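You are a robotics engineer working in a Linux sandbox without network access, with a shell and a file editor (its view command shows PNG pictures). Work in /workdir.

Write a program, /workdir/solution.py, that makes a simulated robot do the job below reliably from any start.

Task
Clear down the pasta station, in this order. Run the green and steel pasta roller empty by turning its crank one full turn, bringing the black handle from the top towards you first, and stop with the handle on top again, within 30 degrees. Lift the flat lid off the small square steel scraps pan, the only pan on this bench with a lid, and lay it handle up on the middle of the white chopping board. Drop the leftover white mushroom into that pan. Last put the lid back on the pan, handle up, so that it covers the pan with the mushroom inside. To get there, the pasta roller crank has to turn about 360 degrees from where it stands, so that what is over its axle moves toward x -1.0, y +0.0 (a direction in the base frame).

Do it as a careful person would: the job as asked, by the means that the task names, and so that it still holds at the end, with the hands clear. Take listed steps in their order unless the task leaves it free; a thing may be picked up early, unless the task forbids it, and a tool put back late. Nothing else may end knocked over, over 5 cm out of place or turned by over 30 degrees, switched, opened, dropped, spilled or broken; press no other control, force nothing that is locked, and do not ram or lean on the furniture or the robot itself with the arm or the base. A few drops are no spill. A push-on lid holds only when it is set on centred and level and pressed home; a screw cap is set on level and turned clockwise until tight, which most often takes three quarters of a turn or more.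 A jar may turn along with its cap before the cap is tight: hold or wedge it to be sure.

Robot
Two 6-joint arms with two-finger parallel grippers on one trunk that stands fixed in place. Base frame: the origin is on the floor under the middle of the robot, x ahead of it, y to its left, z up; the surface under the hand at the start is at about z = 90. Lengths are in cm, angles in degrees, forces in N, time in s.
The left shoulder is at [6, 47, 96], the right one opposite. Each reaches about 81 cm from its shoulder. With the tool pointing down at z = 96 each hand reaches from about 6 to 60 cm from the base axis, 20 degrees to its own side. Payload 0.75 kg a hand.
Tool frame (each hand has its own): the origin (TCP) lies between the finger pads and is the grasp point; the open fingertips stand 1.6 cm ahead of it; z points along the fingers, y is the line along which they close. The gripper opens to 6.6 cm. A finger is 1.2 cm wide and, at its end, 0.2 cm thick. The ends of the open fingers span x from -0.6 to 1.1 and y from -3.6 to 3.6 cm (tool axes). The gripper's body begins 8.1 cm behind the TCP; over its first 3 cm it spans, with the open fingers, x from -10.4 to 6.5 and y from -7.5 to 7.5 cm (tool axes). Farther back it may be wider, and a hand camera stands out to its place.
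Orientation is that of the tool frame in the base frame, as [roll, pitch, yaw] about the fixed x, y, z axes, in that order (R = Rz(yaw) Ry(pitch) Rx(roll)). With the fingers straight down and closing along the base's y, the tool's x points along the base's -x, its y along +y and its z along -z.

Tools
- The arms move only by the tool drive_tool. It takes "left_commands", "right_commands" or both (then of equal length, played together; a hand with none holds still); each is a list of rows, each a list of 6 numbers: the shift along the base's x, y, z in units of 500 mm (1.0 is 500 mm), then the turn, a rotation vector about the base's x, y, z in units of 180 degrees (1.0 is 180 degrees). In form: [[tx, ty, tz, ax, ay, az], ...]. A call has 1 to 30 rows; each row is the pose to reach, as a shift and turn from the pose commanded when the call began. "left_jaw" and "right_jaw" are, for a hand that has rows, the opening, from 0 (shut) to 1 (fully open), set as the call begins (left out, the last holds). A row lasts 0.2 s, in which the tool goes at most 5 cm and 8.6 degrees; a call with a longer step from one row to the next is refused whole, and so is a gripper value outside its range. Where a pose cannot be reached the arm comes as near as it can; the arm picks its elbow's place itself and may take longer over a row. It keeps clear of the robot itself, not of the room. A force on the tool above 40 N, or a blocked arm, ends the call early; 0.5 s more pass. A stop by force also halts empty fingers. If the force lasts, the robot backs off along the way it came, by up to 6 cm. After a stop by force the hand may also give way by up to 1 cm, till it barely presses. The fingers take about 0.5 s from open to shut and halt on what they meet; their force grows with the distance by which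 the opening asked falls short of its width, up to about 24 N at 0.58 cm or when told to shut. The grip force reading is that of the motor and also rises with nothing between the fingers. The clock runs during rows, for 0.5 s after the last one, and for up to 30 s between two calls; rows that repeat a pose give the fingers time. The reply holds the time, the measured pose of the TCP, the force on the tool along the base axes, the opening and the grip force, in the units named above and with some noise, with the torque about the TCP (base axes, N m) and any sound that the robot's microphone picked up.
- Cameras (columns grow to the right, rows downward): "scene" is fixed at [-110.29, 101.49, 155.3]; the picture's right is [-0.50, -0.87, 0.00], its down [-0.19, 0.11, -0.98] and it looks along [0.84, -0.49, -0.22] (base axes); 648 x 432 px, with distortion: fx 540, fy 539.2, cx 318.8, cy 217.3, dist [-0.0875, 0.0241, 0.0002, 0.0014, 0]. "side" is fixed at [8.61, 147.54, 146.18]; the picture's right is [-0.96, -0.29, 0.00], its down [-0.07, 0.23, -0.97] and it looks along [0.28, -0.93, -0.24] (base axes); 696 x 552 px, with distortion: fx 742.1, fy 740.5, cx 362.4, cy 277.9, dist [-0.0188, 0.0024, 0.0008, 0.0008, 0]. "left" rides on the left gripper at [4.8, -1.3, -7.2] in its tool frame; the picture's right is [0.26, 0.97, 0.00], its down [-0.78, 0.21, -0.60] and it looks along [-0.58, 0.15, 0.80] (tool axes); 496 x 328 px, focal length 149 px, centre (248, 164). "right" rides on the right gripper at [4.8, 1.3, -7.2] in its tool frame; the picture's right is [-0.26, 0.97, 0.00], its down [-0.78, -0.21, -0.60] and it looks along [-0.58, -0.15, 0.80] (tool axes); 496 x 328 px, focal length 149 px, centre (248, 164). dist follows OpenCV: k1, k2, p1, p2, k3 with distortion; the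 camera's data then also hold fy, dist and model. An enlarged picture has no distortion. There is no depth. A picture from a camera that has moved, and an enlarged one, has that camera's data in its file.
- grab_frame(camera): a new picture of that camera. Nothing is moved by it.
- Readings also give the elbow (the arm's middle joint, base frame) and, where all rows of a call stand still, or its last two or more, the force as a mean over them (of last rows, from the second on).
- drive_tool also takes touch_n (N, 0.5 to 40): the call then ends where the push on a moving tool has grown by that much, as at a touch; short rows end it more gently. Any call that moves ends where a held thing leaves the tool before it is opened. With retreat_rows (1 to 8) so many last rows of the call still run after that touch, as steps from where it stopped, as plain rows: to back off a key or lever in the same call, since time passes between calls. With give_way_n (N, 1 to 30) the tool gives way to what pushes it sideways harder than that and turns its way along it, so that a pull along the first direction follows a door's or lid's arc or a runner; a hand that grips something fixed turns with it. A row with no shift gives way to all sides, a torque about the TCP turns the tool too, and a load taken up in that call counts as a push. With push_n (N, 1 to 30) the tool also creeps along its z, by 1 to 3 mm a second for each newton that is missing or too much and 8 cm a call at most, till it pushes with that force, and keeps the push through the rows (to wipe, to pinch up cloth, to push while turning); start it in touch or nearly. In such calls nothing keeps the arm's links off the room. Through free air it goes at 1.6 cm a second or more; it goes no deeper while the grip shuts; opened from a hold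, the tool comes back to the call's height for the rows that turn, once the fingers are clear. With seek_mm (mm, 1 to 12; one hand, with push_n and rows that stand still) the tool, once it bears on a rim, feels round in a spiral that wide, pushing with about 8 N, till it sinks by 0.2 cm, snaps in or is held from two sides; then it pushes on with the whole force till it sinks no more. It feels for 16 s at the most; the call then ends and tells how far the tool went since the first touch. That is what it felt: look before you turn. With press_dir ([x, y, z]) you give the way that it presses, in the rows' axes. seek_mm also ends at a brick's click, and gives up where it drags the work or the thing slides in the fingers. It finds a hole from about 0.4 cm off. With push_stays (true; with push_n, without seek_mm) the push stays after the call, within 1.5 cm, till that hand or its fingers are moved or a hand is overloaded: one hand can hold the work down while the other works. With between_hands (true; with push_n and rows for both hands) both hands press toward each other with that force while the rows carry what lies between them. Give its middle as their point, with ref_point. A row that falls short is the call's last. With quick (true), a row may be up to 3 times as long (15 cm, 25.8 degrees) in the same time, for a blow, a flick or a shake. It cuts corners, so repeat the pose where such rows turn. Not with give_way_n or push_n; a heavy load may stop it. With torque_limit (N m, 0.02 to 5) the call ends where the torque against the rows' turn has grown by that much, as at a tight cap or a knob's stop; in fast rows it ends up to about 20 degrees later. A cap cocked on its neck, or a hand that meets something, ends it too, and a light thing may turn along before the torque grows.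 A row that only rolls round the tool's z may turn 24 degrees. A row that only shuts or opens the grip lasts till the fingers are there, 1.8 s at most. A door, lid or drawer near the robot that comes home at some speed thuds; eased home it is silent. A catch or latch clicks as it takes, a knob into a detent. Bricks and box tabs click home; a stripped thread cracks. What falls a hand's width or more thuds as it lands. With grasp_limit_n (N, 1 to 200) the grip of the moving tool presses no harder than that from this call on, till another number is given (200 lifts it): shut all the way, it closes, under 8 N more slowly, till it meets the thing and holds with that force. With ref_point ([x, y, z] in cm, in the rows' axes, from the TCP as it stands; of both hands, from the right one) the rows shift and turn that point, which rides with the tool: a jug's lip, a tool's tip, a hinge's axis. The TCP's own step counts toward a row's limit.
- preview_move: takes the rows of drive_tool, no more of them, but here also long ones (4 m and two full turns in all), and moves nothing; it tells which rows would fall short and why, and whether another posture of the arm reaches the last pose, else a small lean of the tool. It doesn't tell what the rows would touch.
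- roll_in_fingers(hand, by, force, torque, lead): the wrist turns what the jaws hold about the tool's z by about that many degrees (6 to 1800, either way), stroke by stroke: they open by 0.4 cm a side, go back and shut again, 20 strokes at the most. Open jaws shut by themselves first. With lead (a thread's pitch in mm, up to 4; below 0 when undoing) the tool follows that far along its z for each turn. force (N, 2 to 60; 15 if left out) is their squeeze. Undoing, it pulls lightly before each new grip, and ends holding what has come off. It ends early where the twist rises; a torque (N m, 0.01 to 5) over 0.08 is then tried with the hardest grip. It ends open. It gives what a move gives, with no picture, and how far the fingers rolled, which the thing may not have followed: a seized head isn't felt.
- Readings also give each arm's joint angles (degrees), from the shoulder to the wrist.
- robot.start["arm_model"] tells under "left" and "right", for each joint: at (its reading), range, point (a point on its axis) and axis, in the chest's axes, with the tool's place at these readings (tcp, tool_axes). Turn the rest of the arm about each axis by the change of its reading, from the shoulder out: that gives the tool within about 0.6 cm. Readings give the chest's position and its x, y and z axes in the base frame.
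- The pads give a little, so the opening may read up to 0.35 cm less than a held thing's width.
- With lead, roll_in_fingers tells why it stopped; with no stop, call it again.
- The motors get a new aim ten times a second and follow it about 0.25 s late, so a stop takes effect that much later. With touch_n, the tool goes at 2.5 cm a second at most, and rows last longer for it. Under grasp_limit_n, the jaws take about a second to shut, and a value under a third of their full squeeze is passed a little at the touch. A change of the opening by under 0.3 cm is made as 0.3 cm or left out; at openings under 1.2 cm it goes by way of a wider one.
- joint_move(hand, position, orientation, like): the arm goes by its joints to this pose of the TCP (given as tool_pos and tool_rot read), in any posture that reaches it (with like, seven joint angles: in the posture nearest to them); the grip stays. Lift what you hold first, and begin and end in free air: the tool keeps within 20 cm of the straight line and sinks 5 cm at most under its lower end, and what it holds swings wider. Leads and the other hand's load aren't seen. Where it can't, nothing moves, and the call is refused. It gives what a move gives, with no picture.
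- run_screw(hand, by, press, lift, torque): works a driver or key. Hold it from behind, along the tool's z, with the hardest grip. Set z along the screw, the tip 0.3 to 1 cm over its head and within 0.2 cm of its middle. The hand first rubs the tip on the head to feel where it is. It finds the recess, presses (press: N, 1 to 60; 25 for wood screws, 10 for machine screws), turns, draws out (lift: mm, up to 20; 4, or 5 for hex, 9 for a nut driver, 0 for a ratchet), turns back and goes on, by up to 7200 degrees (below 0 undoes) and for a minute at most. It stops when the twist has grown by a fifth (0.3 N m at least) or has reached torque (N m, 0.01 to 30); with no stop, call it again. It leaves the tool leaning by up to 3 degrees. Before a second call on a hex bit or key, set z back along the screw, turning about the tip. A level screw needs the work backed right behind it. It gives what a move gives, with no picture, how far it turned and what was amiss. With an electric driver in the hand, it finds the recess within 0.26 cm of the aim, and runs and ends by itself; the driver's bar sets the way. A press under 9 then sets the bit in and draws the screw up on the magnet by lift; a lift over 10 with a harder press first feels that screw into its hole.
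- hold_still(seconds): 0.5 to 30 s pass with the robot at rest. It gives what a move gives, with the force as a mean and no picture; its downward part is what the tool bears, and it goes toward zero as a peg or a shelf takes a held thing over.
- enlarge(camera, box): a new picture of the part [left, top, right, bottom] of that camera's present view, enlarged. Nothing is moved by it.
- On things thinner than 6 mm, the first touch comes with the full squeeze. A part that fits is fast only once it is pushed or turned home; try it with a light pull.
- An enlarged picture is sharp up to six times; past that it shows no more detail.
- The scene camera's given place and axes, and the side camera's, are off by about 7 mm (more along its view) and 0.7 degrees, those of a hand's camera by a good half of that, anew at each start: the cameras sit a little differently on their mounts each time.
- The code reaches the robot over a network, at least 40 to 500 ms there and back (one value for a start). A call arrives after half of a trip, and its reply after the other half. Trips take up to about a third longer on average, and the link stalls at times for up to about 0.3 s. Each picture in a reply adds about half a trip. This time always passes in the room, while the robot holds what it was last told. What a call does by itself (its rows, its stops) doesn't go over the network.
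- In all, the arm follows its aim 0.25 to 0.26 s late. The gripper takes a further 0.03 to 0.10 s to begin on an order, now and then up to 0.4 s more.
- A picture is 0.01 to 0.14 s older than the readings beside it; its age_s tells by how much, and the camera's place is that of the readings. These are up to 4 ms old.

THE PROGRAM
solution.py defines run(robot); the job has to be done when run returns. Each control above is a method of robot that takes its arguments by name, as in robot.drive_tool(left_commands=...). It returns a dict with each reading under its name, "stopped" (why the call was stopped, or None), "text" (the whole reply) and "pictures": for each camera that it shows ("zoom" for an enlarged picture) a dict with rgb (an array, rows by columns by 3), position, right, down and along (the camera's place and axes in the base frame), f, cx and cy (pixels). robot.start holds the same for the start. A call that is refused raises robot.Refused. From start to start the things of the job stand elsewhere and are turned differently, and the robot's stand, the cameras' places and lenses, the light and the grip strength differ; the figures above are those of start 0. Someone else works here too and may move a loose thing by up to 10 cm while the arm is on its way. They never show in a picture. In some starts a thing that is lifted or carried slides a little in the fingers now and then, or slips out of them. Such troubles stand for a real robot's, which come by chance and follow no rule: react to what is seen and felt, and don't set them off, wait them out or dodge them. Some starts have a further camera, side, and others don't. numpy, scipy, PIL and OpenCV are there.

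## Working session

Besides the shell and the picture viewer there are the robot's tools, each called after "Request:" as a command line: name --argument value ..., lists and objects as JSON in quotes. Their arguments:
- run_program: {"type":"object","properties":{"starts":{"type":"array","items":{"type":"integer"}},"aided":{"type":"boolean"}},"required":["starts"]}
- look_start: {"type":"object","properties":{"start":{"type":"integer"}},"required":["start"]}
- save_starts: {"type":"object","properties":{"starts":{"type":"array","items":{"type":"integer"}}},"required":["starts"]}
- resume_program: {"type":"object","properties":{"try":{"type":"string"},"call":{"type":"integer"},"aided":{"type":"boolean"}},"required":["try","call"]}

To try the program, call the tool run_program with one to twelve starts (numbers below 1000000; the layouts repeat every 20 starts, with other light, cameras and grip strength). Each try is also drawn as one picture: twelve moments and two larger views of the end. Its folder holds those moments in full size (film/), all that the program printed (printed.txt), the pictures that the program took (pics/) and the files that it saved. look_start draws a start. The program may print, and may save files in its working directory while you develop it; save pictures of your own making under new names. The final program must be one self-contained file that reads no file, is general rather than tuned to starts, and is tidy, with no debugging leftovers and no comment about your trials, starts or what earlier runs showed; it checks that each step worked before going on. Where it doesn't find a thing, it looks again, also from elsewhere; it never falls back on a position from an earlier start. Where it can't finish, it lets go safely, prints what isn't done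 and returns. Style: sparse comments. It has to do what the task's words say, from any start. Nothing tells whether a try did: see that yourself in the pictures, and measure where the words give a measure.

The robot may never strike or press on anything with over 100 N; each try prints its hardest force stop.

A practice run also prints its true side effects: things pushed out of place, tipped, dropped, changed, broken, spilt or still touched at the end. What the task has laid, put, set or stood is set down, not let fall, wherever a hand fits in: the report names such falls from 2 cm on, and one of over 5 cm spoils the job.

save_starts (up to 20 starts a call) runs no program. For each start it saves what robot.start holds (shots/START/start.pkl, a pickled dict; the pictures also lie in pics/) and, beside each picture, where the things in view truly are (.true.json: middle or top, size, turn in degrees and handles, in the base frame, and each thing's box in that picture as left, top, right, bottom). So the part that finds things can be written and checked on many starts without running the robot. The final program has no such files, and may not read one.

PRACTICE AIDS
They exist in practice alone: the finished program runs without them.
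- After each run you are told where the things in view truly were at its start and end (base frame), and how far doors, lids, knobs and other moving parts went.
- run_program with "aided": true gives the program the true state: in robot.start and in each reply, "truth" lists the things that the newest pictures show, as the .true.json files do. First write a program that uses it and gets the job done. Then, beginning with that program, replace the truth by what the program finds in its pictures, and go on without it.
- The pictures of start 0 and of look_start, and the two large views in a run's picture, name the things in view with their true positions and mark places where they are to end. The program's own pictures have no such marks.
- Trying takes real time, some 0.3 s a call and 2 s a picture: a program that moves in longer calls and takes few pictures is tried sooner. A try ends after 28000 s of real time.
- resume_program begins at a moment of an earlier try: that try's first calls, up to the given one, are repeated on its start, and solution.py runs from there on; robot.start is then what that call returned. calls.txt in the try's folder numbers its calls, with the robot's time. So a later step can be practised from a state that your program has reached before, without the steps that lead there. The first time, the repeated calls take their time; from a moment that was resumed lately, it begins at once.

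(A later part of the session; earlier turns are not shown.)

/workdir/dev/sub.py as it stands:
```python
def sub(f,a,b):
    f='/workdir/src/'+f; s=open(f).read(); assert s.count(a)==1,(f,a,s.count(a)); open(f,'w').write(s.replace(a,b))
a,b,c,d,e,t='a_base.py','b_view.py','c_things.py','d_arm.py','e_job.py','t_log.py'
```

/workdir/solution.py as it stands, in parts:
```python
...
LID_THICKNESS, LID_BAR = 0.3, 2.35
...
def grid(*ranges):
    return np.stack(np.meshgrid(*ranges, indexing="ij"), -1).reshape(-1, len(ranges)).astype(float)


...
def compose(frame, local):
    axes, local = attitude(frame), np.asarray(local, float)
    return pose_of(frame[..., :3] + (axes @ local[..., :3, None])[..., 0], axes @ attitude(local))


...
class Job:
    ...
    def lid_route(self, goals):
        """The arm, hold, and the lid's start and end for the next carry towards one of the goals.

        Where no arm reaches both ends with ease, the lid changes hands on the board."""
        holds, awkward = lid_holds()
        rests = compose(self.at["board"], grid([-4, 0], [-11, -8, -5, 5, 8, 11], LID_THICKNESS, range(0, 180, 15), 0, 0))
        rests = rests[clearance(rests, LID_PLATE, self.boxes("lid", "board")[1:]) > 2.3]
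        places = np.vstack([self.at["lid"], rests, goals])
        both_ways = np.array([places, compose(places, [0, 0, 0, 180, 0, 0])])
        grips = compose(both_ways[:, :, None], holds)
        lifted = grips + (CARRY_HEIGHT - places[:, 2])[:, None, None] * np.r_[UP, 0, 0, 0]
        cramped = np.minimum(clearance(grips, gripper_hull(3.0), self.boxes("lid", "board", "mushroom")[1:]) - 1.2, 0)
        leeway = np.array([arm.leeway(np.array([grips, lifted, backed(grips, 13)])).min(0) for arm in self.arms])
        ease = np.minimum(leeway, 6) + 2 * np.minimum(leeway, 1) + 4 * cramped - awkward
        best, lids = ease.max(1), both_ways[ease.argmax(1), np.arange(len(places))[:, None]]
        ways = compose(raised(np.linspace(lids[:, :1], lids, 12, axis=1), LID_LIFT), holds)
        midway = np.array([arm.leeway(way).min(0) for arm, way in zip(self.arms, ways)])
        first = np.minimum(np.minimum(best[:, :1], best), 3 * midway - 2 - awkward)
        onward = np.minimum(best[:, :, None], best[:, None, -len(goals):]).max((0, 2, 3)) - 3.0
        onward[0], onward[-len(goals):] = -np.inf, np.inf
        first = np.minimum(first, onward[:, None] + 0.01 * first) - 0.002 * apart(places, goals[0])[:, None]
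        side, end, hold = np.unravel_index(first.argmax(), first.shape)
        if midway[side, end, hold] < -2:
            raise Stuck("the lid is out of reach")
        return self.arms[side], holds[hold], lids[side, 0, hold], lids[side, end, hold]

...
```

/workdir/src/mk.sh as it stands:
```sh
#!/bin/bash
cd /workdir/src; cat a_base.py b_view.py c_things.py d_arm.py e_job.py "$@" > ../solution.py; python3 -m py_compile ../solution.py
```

```bash
cd /workdir/dev && awk 'length>120' ../solution.py; python - <<'EOF'
from sub import *
sub(e,'''        rests = compose(self.at["board"], grid([-4, 0], [-11, -8, -5, 5, 8, 11], LID_THICKNESS, range(0, 180, 15), 0, 0))
''','''        rests = compose(self.at["board"],
                        grid([-4, 0], [-11, -8, -5, 5, 8, 11], LID_THICKNESS, range(0, 180, 15), 0, 0))
''')
EOF
cd /workdir && bash src/mk.sh && awk 'length>120' solution.py | wc -l && python - <<'EOF'
import ast,re
s=open('/workdir/solution.py').read(); t=ast.parse(s)
names=[n.name for n in ast.walk(t) if isinstance(n,(ast.FunctionDef,ast.ClassDef))]+[x.id for n in t.body if isinstance(n,ast.Assign) for tg in n.targets for x in ast.walk(tg) if isinstance(x,ast.Name)]
print('unused:',[n for n in names if len(re.findall(r'\b'+n+r'\b',s))<2])
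EOF
md5sum solution.py
```

```text
        rests = compose(self.at["board"], grid([-4, 0], [-11, -8, -5, 5, 8, 11], LID_THICKNESS, range(0, 180, 15), 0, 0))
0
unused: ['run']
4ee1dc8806a97770b9571c0052ada452  solution.py
```

Request:
run_program --starts '[1000,1001,1002,1003,1004,1005,1010,1012,1013,1016]'

```text
start 1000: the program ran to its end; ended at 421 s after 221 calls; force stops 1, the hardest at 40 N; side effects: none; picture: runs/029_start1000/film.png
truly, at the start (base frame, cm): pasta roller crank middle [58.5, 36.9, 108.9], turned to 0.0 degrees (shut 0.0, open 360.0); sixth-size lid middle [48.0, 9.0, 98.1], turned 0.0 degrees; white prep board middle [46.0, -20.0, 90.6], turned 90.0 degrees; mushroom middle [50.7, 24.7, 91.5], turned 58.0 degrees; sixth-size pan middle [48.0, 9.0, 93.2], turned 0.0 degrees; pizza base middle [44.0, -50.0, 90.3], turned 0.0 degrees; ramekin of garlic oil middle [37.0, -68.0, 92.0], turned 0.0 degrees; measuring jug middle [43.0, -80.0, 97.2], turned 90.0 degrees; washed lettuce heart middle [67.2, -46.0, 92.4], turned 30.0 degrees; front pasta roll middle [54.3, 52.0, 101.5], turned to 0.0 degrees (shut 0.0, open 360.0); washed lettuce heart middle [67.3, -55.1, 92.4], turned 15.0 degrees; third-size pan middle [67.0, -55.0, 93.2], turned 90.0 degrees
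truly, at the end (base frame, cm): pasta roller crank middle [58.6, 36.9, 108.9], turned to 359.5 degrees (shut 0.0, open 360.0); sixth-size lid middle [47.6, 9.2, 98.1], turned 1.0 degrees; white prep board middle [46.0, -20.0, 90.6], turned 90.0 degrees; mushroom middle [49.3, 8.5, 91.9], turned 52.0 degrees; sixth-size pan middle [48.0, 9.0, 93.2], turned 0.0 degrees; front pasta roll middle [54.3, 52.0, 101.5], turned to -359.5 degrees (shut 0.0, open 360.0); pizza base middle [44.0, -50.0, 90.3], turned 0.0 degrees
truly, parts that move: pasta roller crank turns from 0 (shut) to 360 (open) degrees: 0 at the start, -0.3 to 359.5 on the way, 359.5 at the end; front pasta roll turns from 0 (shut) to 360 (open) degrees: 0 at the start, -359.5 to 0.3 on the way, -359.5 at the end; back pasta roll turns from 0 (shut) to 360 (open) degrees: 0 at the start, -0.3 to 359.5 on the way, 359.5 at the end; stand mixer speed dial turns from 0 (shut) to 120 (open) degrees: 0 at the start, 0 to 0 on the way, 0 at the end; stand mixer head turns from 0 (shut) to 50 (open) degrees: 0 at the start, 0 to 0 on the way, 0 at the end; stand mixer beater turns from 0 (shut) to 180 (open) degrees: 0 at the start, 0 to 0 on the way, 0 at the end

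start 1001: the program ran to its end; ended at 366 s after 220 calls; force stops 0; side effects: none; picture: runs/029_start1001/film.png
truly, at the start (base frame, cm): pasta roller crank middle [58.5, 31.9, 108.9], turned to 0.0 degrees (shut 0.0, open 360.0); sixth-size lid middle [48.0, 4.0, 98.1], turned 0.0 degrees; white prep board middle [46.0, -25.0, 90.6], turned 90.0 degrees; mushroom middle [33.3, 22.3, 91.5], turned 82.0 degrees; sixth-size pan middle [48.0, 4.0, 93.2], turned 0.0 degrees; pizza base middle [44.0, -55.0, 90.3], turned 0.0 degrees; ramekin of garlic oil middle [37.0, -73.0, 92.0], turned 0.0 degrees; front pasta roll middle [54.3, 47.0, 101.5], turned to 0.0 degrees (shut 0.0, open 360.0); washed lettuce heart middle [67.2, -51.0, 92.4], turned 30.0 degrees
truly, at the end (base frame, cm): pasta roller crank middle [58.7, 31.9, 108.9], turned to 358.5 degrees (shut 0.0, open 360.0); sixth-size lid middle [47.9, 4.3, 98.1], turned 2.0 degrees; white prep board middle [46.0, -25.0, 90.6], turned 90.0 degrees; mushroom middle [50.2, 1.8, 91.9], turned 95.0 degrees; sixth-size pan middle [48.0, 4.0, 93.2], turned 0.0 degrees; front pasta roll middle [54.3, 47.0, 101.5], turned to -358.5 degrees (shut 0.0, open 360.0); back pasta roll middle [58.5, 47.0, 101.5], turned to 358.5 degrees (shut 0.0, open 360.0)
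truly, parts that move: pasta roller crank turns from 0 (shut) to 360 (open) degrees: 0 at the start, -1.2 to 358.5 on the way, 358.5 at the end; front pasta roll turns from 0 (shut) to 360 (open) degrees: 0 at the start, -358.5 to 1.2 on the way, -358.5 at the end; back pasta roll turns from 0 (shut) to 360 (open) degrees: 0 at the start, -1.2 to 358.5 on the way, 358.5 at the end; stand mixer speed dial turns from 0 (shut) to 120 (open) degrees: 0 at the start, 0 to 0 on the way, 0 at the end; stand mixer head turns from 0 (shut) to 50 (open) degrees: 0 at the start, 0 to 0 on the way, 0 at the end; stand mixer beater turns from 0 (shut) to 180 (open) degrees: 0 at the start, 0 to 0 on the way, 0 at the end

start 1002: the program ran to its end; ended at 455 s after 248 calls; force stops 2, the hardest at 40 N; side effects: none; picture: runs/029_start1002/film.png
truly, at the start (base frame, cm): pasta roller crank middle [63.5, 41.9, 108.9], turned to 0.0 degrees (shut 0.0, open 360.0); sixth-size lid middle [53.0, 14.0, 98.1], turned 0.0 degrees; white prep board middle [51.0, -15.0, 90.6], turned 90.0 degrees; mushroom middle [38.1, 25.5, 91.5], turned 107.0 degrees; sixth-size pan middle [53.0, 14.0, 93.2], turned 0.0 degrees; ramekin of garlic oil middle [42.0, -63.0, 92.0], turned 0.0 degrees; pizza base middle [49.0, -45.0, 90.3], turned 0.0 degrees; measuring jug middle [48.0, -75.0, 97.2], turned 90.0 degrees
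truly, at the end (base frame, cm): pasta roller crank middle [63.8, 41.9, 108.9], turned to 357.6 degrees (shut 0.0, open 360.0); sixth-size lid middle [53.1, 13.8, 98.1], turned 1.0 degrees; white prep board middle [51.0, -15.0, 90.6], turned 90.0 degrees; mushroom middle [54.7, 13.2, 91.9], turned 105.0 degrees; sixth-size pan middle [53.0, 14.0, 93.2], turned 0.0 degrees; pizza base middle [49.0, -45.0, 90.3], turned 0.0 degrees
truly, parts that move: pasta roller crank turns from 0 (shut) to 360 (open) degrees: 0 at the start, -0.6 to 357.6 on the way, 357.6 at the end; front pasta roll turns from 0 (shut) to 360 (open) degrees: 0 at the start, -357.6 to 0.6 on the way, -357.6 at the end; stand mixer speed dial turns from 0 (shut) to 120 (open) degrees: 0 at the start, 0 to 0 on the way, 0 at the end; back pasta roll turns from 0 (shut) to 360 (open) degrees: 0 at the start, -0.6 to 357.6 on the way, 357.6 at the end; stand mixer head turns from 0 (shut) to 50 (open) degrees: 0 at the start, 0 to 0 on the way, 0 at the end; stand mixer beater turns from 0 (shut) to 180 (open) degrees: 0 at the start, 0 to 0 on the way, 0 at the end

start 1003: the program ran to its end; ended at 479 s after 244 calls; force stops 0; side effects: none; picture: runs/029_start1003/film.png
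truly, at the start (base frame, cm): pasta roller crank middle [58.5, 36.9, 108.9], turned to 0.0 degrees (shut 0.0, open 360.0); sixth-size lid middle [48.0, 9.0, 98.1], turned 0.0 degrees; white prep board middle [46.0, -20.0, 90.6], turned 90.0 degrees; mushroom middle [32.4, 21.0, 91.5], turned 85.0 degrees; sixth-size pan middle [48.0, 9.0, 93.2], turned 0.0 degrees; pizza base middle [44.0, -50.0, 90.3], turned 0.0 degrees; ramekin of garlic oil middle [37.0, -68.0, 92.0], turned 0.0 degrees; measuring jug middle [43.0, -80.0, 97.2], turned 90.0 degrees; front pasta roll middle [54.3, 52.0, 101.5], turned to 0.0 degrees (shut 0.0, open 360.0); washed lettuce heart middle [67.2, -46.0, 92.4], turned 30.0 degrees; washed lettuce heart middle [67.3, -55.1, 92.4], turned 15.0 degrees; third-size pan middle [67.0, -55.0, 93.2], turned 90.0 degrees
truly, at the end (base frame, cm): pasta roller crank middle [58.5, 36.9, 108.9], turned to 359.7 degrees (shut 0.0, open 360.0); sixth-size lid middle [47.9, 8.9, 98.1], turned 2.0 degrees; white prep board middle [46.0, -20.0, 90.6], turned 90.0 degrees; mushroom middle [48.9, 6.8, 91.9], turned 68.0 degrees; sixth-size pan middle [48.0, 9.0, 93.2], turned 0.0 degrees; front pasta roll middle [54.3, 52.0, 101.5], turned to -359.7 degrees (shut 0.0, open 360.0); pizza base middle [44.0, -50.0, 90.3], turned 0.0 degrees
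truly, parts that move: pasta roller crank turns from 0 (shut) to 360 (open) degrees: 0 at the start, -0.2 to 359.7 on the way, 359.7 at the end; front pasta roll turns from 0 (shut) to 360 (open) degrees: 0 at the start, -359.7 to 0.2 on the way, -359.7 at the end; back pasta roll turns from 0 (shut) to 360 (open) degrees: 0 at the start, -0.2 to 359.7 on the way, 359.7 at the end; stand mixer speed dial turns from 0 (shut) to 120 (open) degrees: 0 at the start, 0 to 0 on the way, 0 at the end; stand mixer head turns from 0 (shut) to 50 (open) degrees: 0 at the start, 0 to 0 on the way, 0 at the end; stand mixer beater turns from 0 (shut) to 180 (open) degrees: 0 at the start, 0 to 0 on the way, 0 at the end

start 1004: the program ran to its end; ended at 437 s after 262 calls; force stops 1, the hardest at 40 N; side effects: none; picture: runs/029_start1004/film.png
truly, at the start (base frame, cm): pasta roller crank middle [68.5, 46.9, 108.9], turned to 0.0 degrees (shut 0.0, open 360.0); sixth-size lid middle [58.0, 19.0, 98.1], turned 0.0 degrees; white prep board middle [56.0, -10.0, 90.6], turned 90.0 degrees; mushroom middle [55.2, 41.4, 91.5], turned 96.0 degrees; sixth-size pan middle [58.0, 19.0, 93.2], turned 0.0 degrees; ramekin of garlic oil middle [47.0, -58.0, 92.0], turned 0.0 degrees; pizza base middle [54.0, -40.0, 90.3], turned 0.0 degrees; measuring jug middle [53.0, -70.0, 97.2], turned 90.0 degrees
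truly, at the end (base frame, cm): pasta roller crank middle [68.3, 46.9, 108.9], turned to 361.4 degrees (shut 0.0, open 360.0); sixth-size lid middle [57.7, 18.9, 98.1], turned 2.0 degrees; white prep board middle [56.0, -10.0, 90.6], turned 90.0 degrees; mushroom middle [59.8, 19.1, 91.9], turned 98.0 degrees; sixth-size pan middle [58.0, 19.0, 93.2], turned 0.0 degrees
truly, parts that move: pasta roller crank turns from 0 (shut) to 360 (open) degrees: 0 at the start, 0 to 361.4 on the way, 361.4 at the end; front pasta roll turns from 0 (shut) to 360 (open) degrees: 0 at the start, -361.4 to 0 on the way, -361.4 at the end; back pasta roll turns from 0 (shut) to 360 (open) degrees: 0 at the start, 0 to 361.4 on the way, 361.4 at the end; stand mixer speed dial turns from 0 (shut) to 120 (open) degrees: 0 at the start, 0 to 0 on the way, 0 at the end; stand mixer head turns from 0 (shut) to 50 (open) degrees: 0 at the start, 0 to 0 on the way, 0 at the end; stand mixer beater turns from 0 (shut) to 180 (open) degrees: 0 at the start, 0 to 0 on the way, 0 at the end

start 1005: the program ran to its end; ended at 488 s after 265 calls; force stops 0; side effects: none; picture: runs/029_start1005/film.png
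truly, at the start (base frame, cm): pasta roller crank middle [58.5, 36.9, 108.9], turned to 0.0 degrees (shut 0.0, open 360.0); sixth-size lid middle [48.0, 9.0, 98.1], turned 0.0 degrees; white prep board middle [46.0, -20.0, 90.6], turned 90.0 degrees; mushroom middle [47.0, 38.2, 91.5], turned 107.0 degrees; sixth-size pan middle [48.0, 9.0, 93.2], turned 0.0 degrees; pizza base middle [44.0, -50.0, 90.3], turned 0.0 degrees; ramekin of garlic oil middle [37.0, -68.0, 92.0], turned 0.0 degrees; measuring jug middle [43.0, -80.0, 97.2], turned 90.0 degrees; front pasta roll middle [54.3, 52.0, 101.5], turned to 0.0 degrees (shut 0.0, open 360.0); washed lettuce heart middle [67.2, -46.0, 92.4], turned 30.0 degrees; washed lettuce heart middle [67.3, -55.1, 92.4], turned 15.0 degrees; third-size pan middle [67.0, -55.0, 93.2], turned 90.0 degrees
truly, at the end (base frame, cm): pasta roller crank middle [58.3, 36.9, 108.9], turned to 361.4 degrees (shut 0.0, open 360.0); sixth-size lid middle [47.8, 9.1, 98.1], turned 0.0 degrees; white prep board middle [46.0, -20.0, 90.6], turned 90.0 degrees; mushroom middle [49.0, 8.6, 91.9], turned 99.0 degrees; sixth-size pan middle [48.0, 9.0, 93.2], turned 0.0 degrees; front pasta roll middle [54.3, 52.0, 101.5], turned to -361.4 degrees (shut 0.0, open 360.0); pizza base middle [44.0, -50.0, 90.3], turned 0.0 degrees; back pasta roll middle [58.5, 52.0, 101.5], turned to 361.4 degrees (shut 0.0, open 360.0)
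truly, parts that move: pasta roller crank turns from 0 (shut) to 360 (open) degrees: 0 at the start, -2.3 to 361.4 on the way, 361.4 at the end; front pasta roll turns from 0 (shut) to 360 (open) degrees: 0 at the start, -361.4 to 2.3 on the way, -361.4 at the end; back pasta roll turns from 0 (shut) to 360 (open) degrees: 0 at the start, -2.3 to 361.4 on the way, 361.4 at the end; stand mixer speed dial turns from 0 (shut) to 120 (open) degrees: 0 at the start, 0 to 0 on the way, 0 at the end; stand mixer head turns from 0 (shut) to 50 (open) degrees: 0 at the start, 0 to 0 on the way, 0 at the end; stand mixer beater turns from 0 (shut) to 180 (open) degrees: 0 at the start, 0 to 0 on the way, 0 at the end

start 1010: the program ran to its end; ended at 421 s after 214 calls; force stops 0; side effects: none; picture: runs/029_start1010/film.png
truly, at the start (base frame, cm): pasta roller crank middle [58.5, 36.9, 108.9], turned to 0.0 degrees (shut 0.0, open 360.0); sixth-size lid middle [48.0, 9.0, 98.1], turned 0.0 degrees; white prep board middle [46.0, -20.0, 90.6], turned 90.0 degrees; mushroom middle [52.0, 29.5, 91.5], turned -35.0 degrees; sixth-size pan middle [48.0, 9.0, 93.2], turned 0.0 degrees; pizza base middle [44.0, -50.0, 90.3], turned 0.0 degrees; ramekin of garlic oil middle [37.0, -68.0, 92.0], turned 0.0 degrees; measuring jug middle [43.0, -80.0, 97.2], turned 90.0 degrees; front pasta roll middle [54.3, 52.0, 101.5], turned to 0.0 degrees (shut 0.0, open 360.0); washed lettuce heart middle [67.2, -46.0, 92.4], turned 30.0 degrees; washed lettuce heart middle [67.3, -55.1, 92.4], turned 15.0 degrees; third-size pan middle [67.0, -55.0, 93.2], turned 90.0 degrees
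truly, at the end (base frame, cm): pasta roller crank middle [58.4, 36.9, 108.9], turned to 361.0 degrees (shut 0.0, open 360.0); sixth-size lid middle [47.9, 9.0, 98.1], turned 1.0 degrees; white prep board middle [46.0, -20.0, 90.6], turned 90.0 degrees; mushroom middle [49.1, 8.8, 91.9], turned -39.0 degrees; sixth-size pan middle [48.0, 9.0, 93.2], turned 0.0 degrees; front pasta roll middle [54.3, 52.0, 101.5], turned to -361.0 degrees (shut 0.0, open 360.0); pizza base middle [44.0, -50.0, 90.3], turned 0.0 degrees
truly, parts that move: pasta roller crank turns from 0 (shut) to 360 (open) degrees: 0 at the start, -1.1 to 361 on the way, 361 at the end; front pasta roll turns from 0 (shut) to 360 (open) degrees: 0 at the start, -361 to 1.1 on the way, -361 at the end; back pasta roll turns from 0 (shut) to 360 (open) degrees: 0 at the start, -1.1 to 361 on the way, 361 at the end; stand mixer speed dial turns from 0 (shut) to 120 (open) degrees: 0 at the start, 0 to 0 on the way, 0 at the end; stand mixer head turns from 0 (shut) to 50 (open) degrees: 0 at the start, 0 to 0 on the way, 0 at the end; stand mixer beater turns from 0 (shut) to 180 (open) degrees: 0 at the start, 0 to 0 on the way, 0 at the end

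start 1012: the program ran to its end; ended at 488 s after 264 calls; force stops 0; side effects: none; picture: runs/029_start1012/film.png
truly, at the start (base frame, cm): pasta roller crank middle [63.5, 41.9, 108.9], turned to 0.0 degrees (shut 0.0, open 360.0); sixth-size lid middle [53.0, 14.0, 98.1], turned 0.0 degrees; white prep board middle [51.0, -15.0, 90.6], turned 90.0 degrees; mushroom middle [39.6, 18.9, 91.5], turned -127.0 degrees; sixth-size pan middle [53.0, 14.0, 93.2], turned 0.0 degrees; ramekin of garlic oil middle [42.0, -63.0, 92.0], turned 0.0 degrees; pizza base middle [49.0, -45.0, 90.3], turned 0.0 degrees; measuring jug middle [48.0, -75.0, 97.2], turned 90.0 degrees
truly, at the end (base frame, cm): pasta roller crank middle [63.5, 41.9, 108.9], turned to 360.3 degrees (shut 0.0, open 360.0); sixth-size lid middle [52.8, 13.9, 98.1], turned 2.0 degrees; white prep board middle [51.0, -15.0, 90.6], turned 90.0 degrees; mushroom middle [53.5, 13.9, 91.9], turned -132.0 degrees; sixth-size pan middle [53.0, 14.0, 93.2], turned 0.0 degrees; pizza base middle [49.0, -45.0, 90.3], turned 0.0 degrees
truly, parts that move: pasta roller crank turns from 0 (shut) to 360 (open) degrees: 0 at the start, -0.4 to 360.3 on the way, 360.3 at the end; front pasta roll turns from 0 (shut) to 360 (open) degrees: 0 at the start, -360.3 to 0.4 on the way, -360.3 at the end; stand mixer speed dial turns from 0 (shut) to 120 (open) degrees: 0 at the start, 0 to 0 on the way, 0 at the end; back pasta roll turns from 0 (shut) to 360 (open) degrees: 0 at the start, -0.4 to 360.3 on the way, 360.3 at the end; stand mixer head turns from 0 (shut) to 50 (open) degrees: 0 at the start, 0 to 0 on the way, 0 at the end; stand mixer beater turns from 0 (shut)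 to 180 (open) degrees: 0 at the start, 0 to 0 on the way, 0 at the end

start 1013: the program ran to its end; ended at 408 s after 205 calls; force stops 0; side effects: none; picture: runs/029_start1013/film.png
truly, at the start (base frame, cm): pasta roller crank middle [58.5, 46.9, 108.9], turned to 0.0 degrees (shut 0.0, open 360.0); sixth-size lid middle [48.0, 19.0, 98.1], turned 0.0 degrees; white prep board middle [46.0, -10.0, 90.6], turned 90.0 degrees; mushroom middle [41.5, 36.7, 91.5], turned -103.0 degrees; sixth-size pan middle [48.0, 19.0, 93.2], turned 0.0 degrees; ramekin of garlic oil middle [37.0, -58.0, 92.0], turned 0.0 degrees; pizza base middle [44.0, -40.0, 90.3], turned 0.0 degrees; measuring jug middle [43.0, -70.0, 97.2], turned 90.0 degrees; washed lettuce heart middle [67.3, -45.1, 92.4], turned 15.0 degrees; third-size pan middle [67.0, -45.0, 93.2], turned 90.0 degrees; washed lettuce heart middle [66.9, -54.1, 92.4], turned 0.0 degrees
truly, at the end (base frame, cm): pasta roller crank middle [58.5, 46.9, 108.9], turned to 359.9 degrees (shut 0.0, open 360.0); sixth-size lid middle [48.0, 19.3, 98.1], turned 3.0 degrees; white prep board middle [46.0, -10.0, 90.6], turned 90.0 degrees; mushroom middle [48.4, 19.0, 91.9], turned -98.0 degrees; sixth-size pan middle [48.0, 19.0, 93.2], turned 0.0 degrees; pizza base middle [44.0, -40.0, 90.3], turned 0.0 degrees
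truly, parts that move: pasta roller crank turns from 0 (shut) to 360 (open) degrees: 0 at the start, -0.1 to 359.9 on the way, 359.9 at the end; front pasta roll turns from 0 (shut) to 360 (open) degrees: 0 at the start, -359.9 to 0.1 on the way, -359.9 at the end; back pasta roll turns from 0 (shut) to 360 (open) degrees: 0 at the start, -0.1 to 359.9 on the way, 359.9 at the end; stand mixer speed dial turns from 0 (shut) to 120 (open) degrees: 0 at the start, 0 to 0 on the way, 0 at the end; stand mixer head turns from 0 (shut) to 50 (open) degrees: 0 at the start, 0 to 0 on the way, 0 at the end; stand mixer beater turns from 0 (shut) to 180 (open) degrees: 0 at the start, 0 to 0 on the way, 0 at the end

start 1016: the program ran to its end; ended at 464 s after 257 calls; force stops 0; side effects: none; picture: runs/029_start1016/film.png
truly, at the start (base frame, cm): pasta roller crank middle [58.5, 36.9, 108.9], turned to 0.0 degrees (shut 0.0, open 360.0); sixth-size lid middle [48.0, 9.0, 98.1], turned 0.0 degrees; white prep board middle [46.0, -20.0, 90.6], turned 90.0 degrees; mushroom middle [35.5, 29.4, 91.5], turned -173.0 degrees; sixth-size pan middle [48.0, 9.0, 93.2], turned 0.0 degrees; pizza base middle [44.0, -50.0, 90.3], turned 0.0 degrees; ramekin of garlic oil middle [37.0, -68.0, 92.0], turned 0.0 degrees; measuring jug middle [43.0, -80.0, 97.2], turned 90.0 degrees; front pasta roll middle [54.3, 52.0, 101.5], turned to 0.0 degrees (shut 0.0, open 360.0); washed lettuce heart middle [67.2, -46.0, 92.4], turned 30.0 degrees; washed lettuce heart middle [67.3, -55.1, 92.4], turned 15.0 degrees; third-size pan middle [67.0, -55.0, 93.2], turned 90.0 degrees
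truly, at the end (base frame, cm): pasta roller crank middle [58.4, 36.9, 108.9], turned to 360.6 degrees (shut 0.0, open 360.0); sixth-size lid middle [47.9, 9.1, 98.1], turned 1.0 degrees; white prep board middle [46.0, -20.0, 90.6], turned 90.0 degrees; mushroom middle [50.1, 8.3, 91.9], turned -174.0 degrees; sixth-size pan middle [48.0, 9.0, 93.2], turned 0.0 degrees; front pasta roll middle [54.3, 52.0, 101.5], turned to -360.6 degrees (shut 0.0, open 360.0); pizza base middle [44.0, -50.0, 90.3], turned 0.0 degrees
truly, parts that move: pasta roller crank turns from 0 (shut) to 360 (open) degrees: 0 at the start, -0.6 to 360.6 on the way, 360.6 at the end; front pasta roll turns from 0 (shut) to 360 (open) degrees: 0 at the start, -360.6 to 0.6 on the way, -360.6 at the end; back pasta roll turns from 0 (shut) to 360 (open) degrees: 0 at the start, -0.6 to 360.6 on the way, 360.6 at the end; stand mixer speed dial turns from 0 (shut) to 120 (open) degrees: 0 at the start, 0 to 0 on the way, 0 at the end; stand mixer head turns from 0 (shut) to 50 (open) degrees: 0 at the start, 0 to 0 on the way, 0 at the end; stand mixer beater turns from 0 (shut) to 180 (open) degrees: 0 at the start, 0 to 0 on the way, 0 at the end
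```

```bash
cd /workdir && md5sum solution.py && wc -l solution.py && ls runs | tail -15 && ls runs/029_start1000 && ls runs/029_start1000/film && cat mont.py
```

```text
4ee1dc8806a97770b9571c0052ada452  solution.py
1104 solution.py
028_start65
028_start66
028_start67
028_start68
028_start70
029_start1000
029_start1001
029_start1002
029_start1003
029_start1004
029_start1005
029_start1010
029_start1012
029_start1013
029_start1016
calls.txt
film
film.png
pics
printed.txt
solution.py
00_0s.png
01_24s.png
02_50s.png
03_67s.png
04_91s.png
05_115s.png
06_145s.png
07_185s.png
08_234s.png
09_278s.png
10_349s.png
11_421s.png
import sys,cv2,numpy as np
def mont(files,out,cols=3,w=648,h=None):
    ims=[]
    for f in files:
        im=cv2.imread(f) if isinstance(f,str) else f
        if h is None: h=int(round(w*im.shape[0]/im.shape[1]))
        s=min(w/im.shape[1],h/im.shape[0]); r=cv2.resize(im,None,fx=s,fy=s,interpolation=cv2.INTER_AREA if s<1 else cv2.INTER_CUBIC)
        c=np.zeros((h,w,3),np.uint8); r=r[:h,:w]; c[:r.shape[0],:r.shape[1]]=r
        if isinstance(f,str): cv2.putText(c,f.split('/')[-1][:-4],(4,14),0,.45,(0,255,255),1)
        ims.append(c)
    while len(ims)%cols: ims.append(np.zeros_like(ims[0]))
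    cv2.imwrite(out,np.vstack([np.hstack(ims[i:i+cols]) for i in range(0,len(ims),cols)]))
if __name__=='__main__':
    mont(sys.argv[4:],sys.argv[1],int(sys.argv[2]),int(sys.argv[3]))
```

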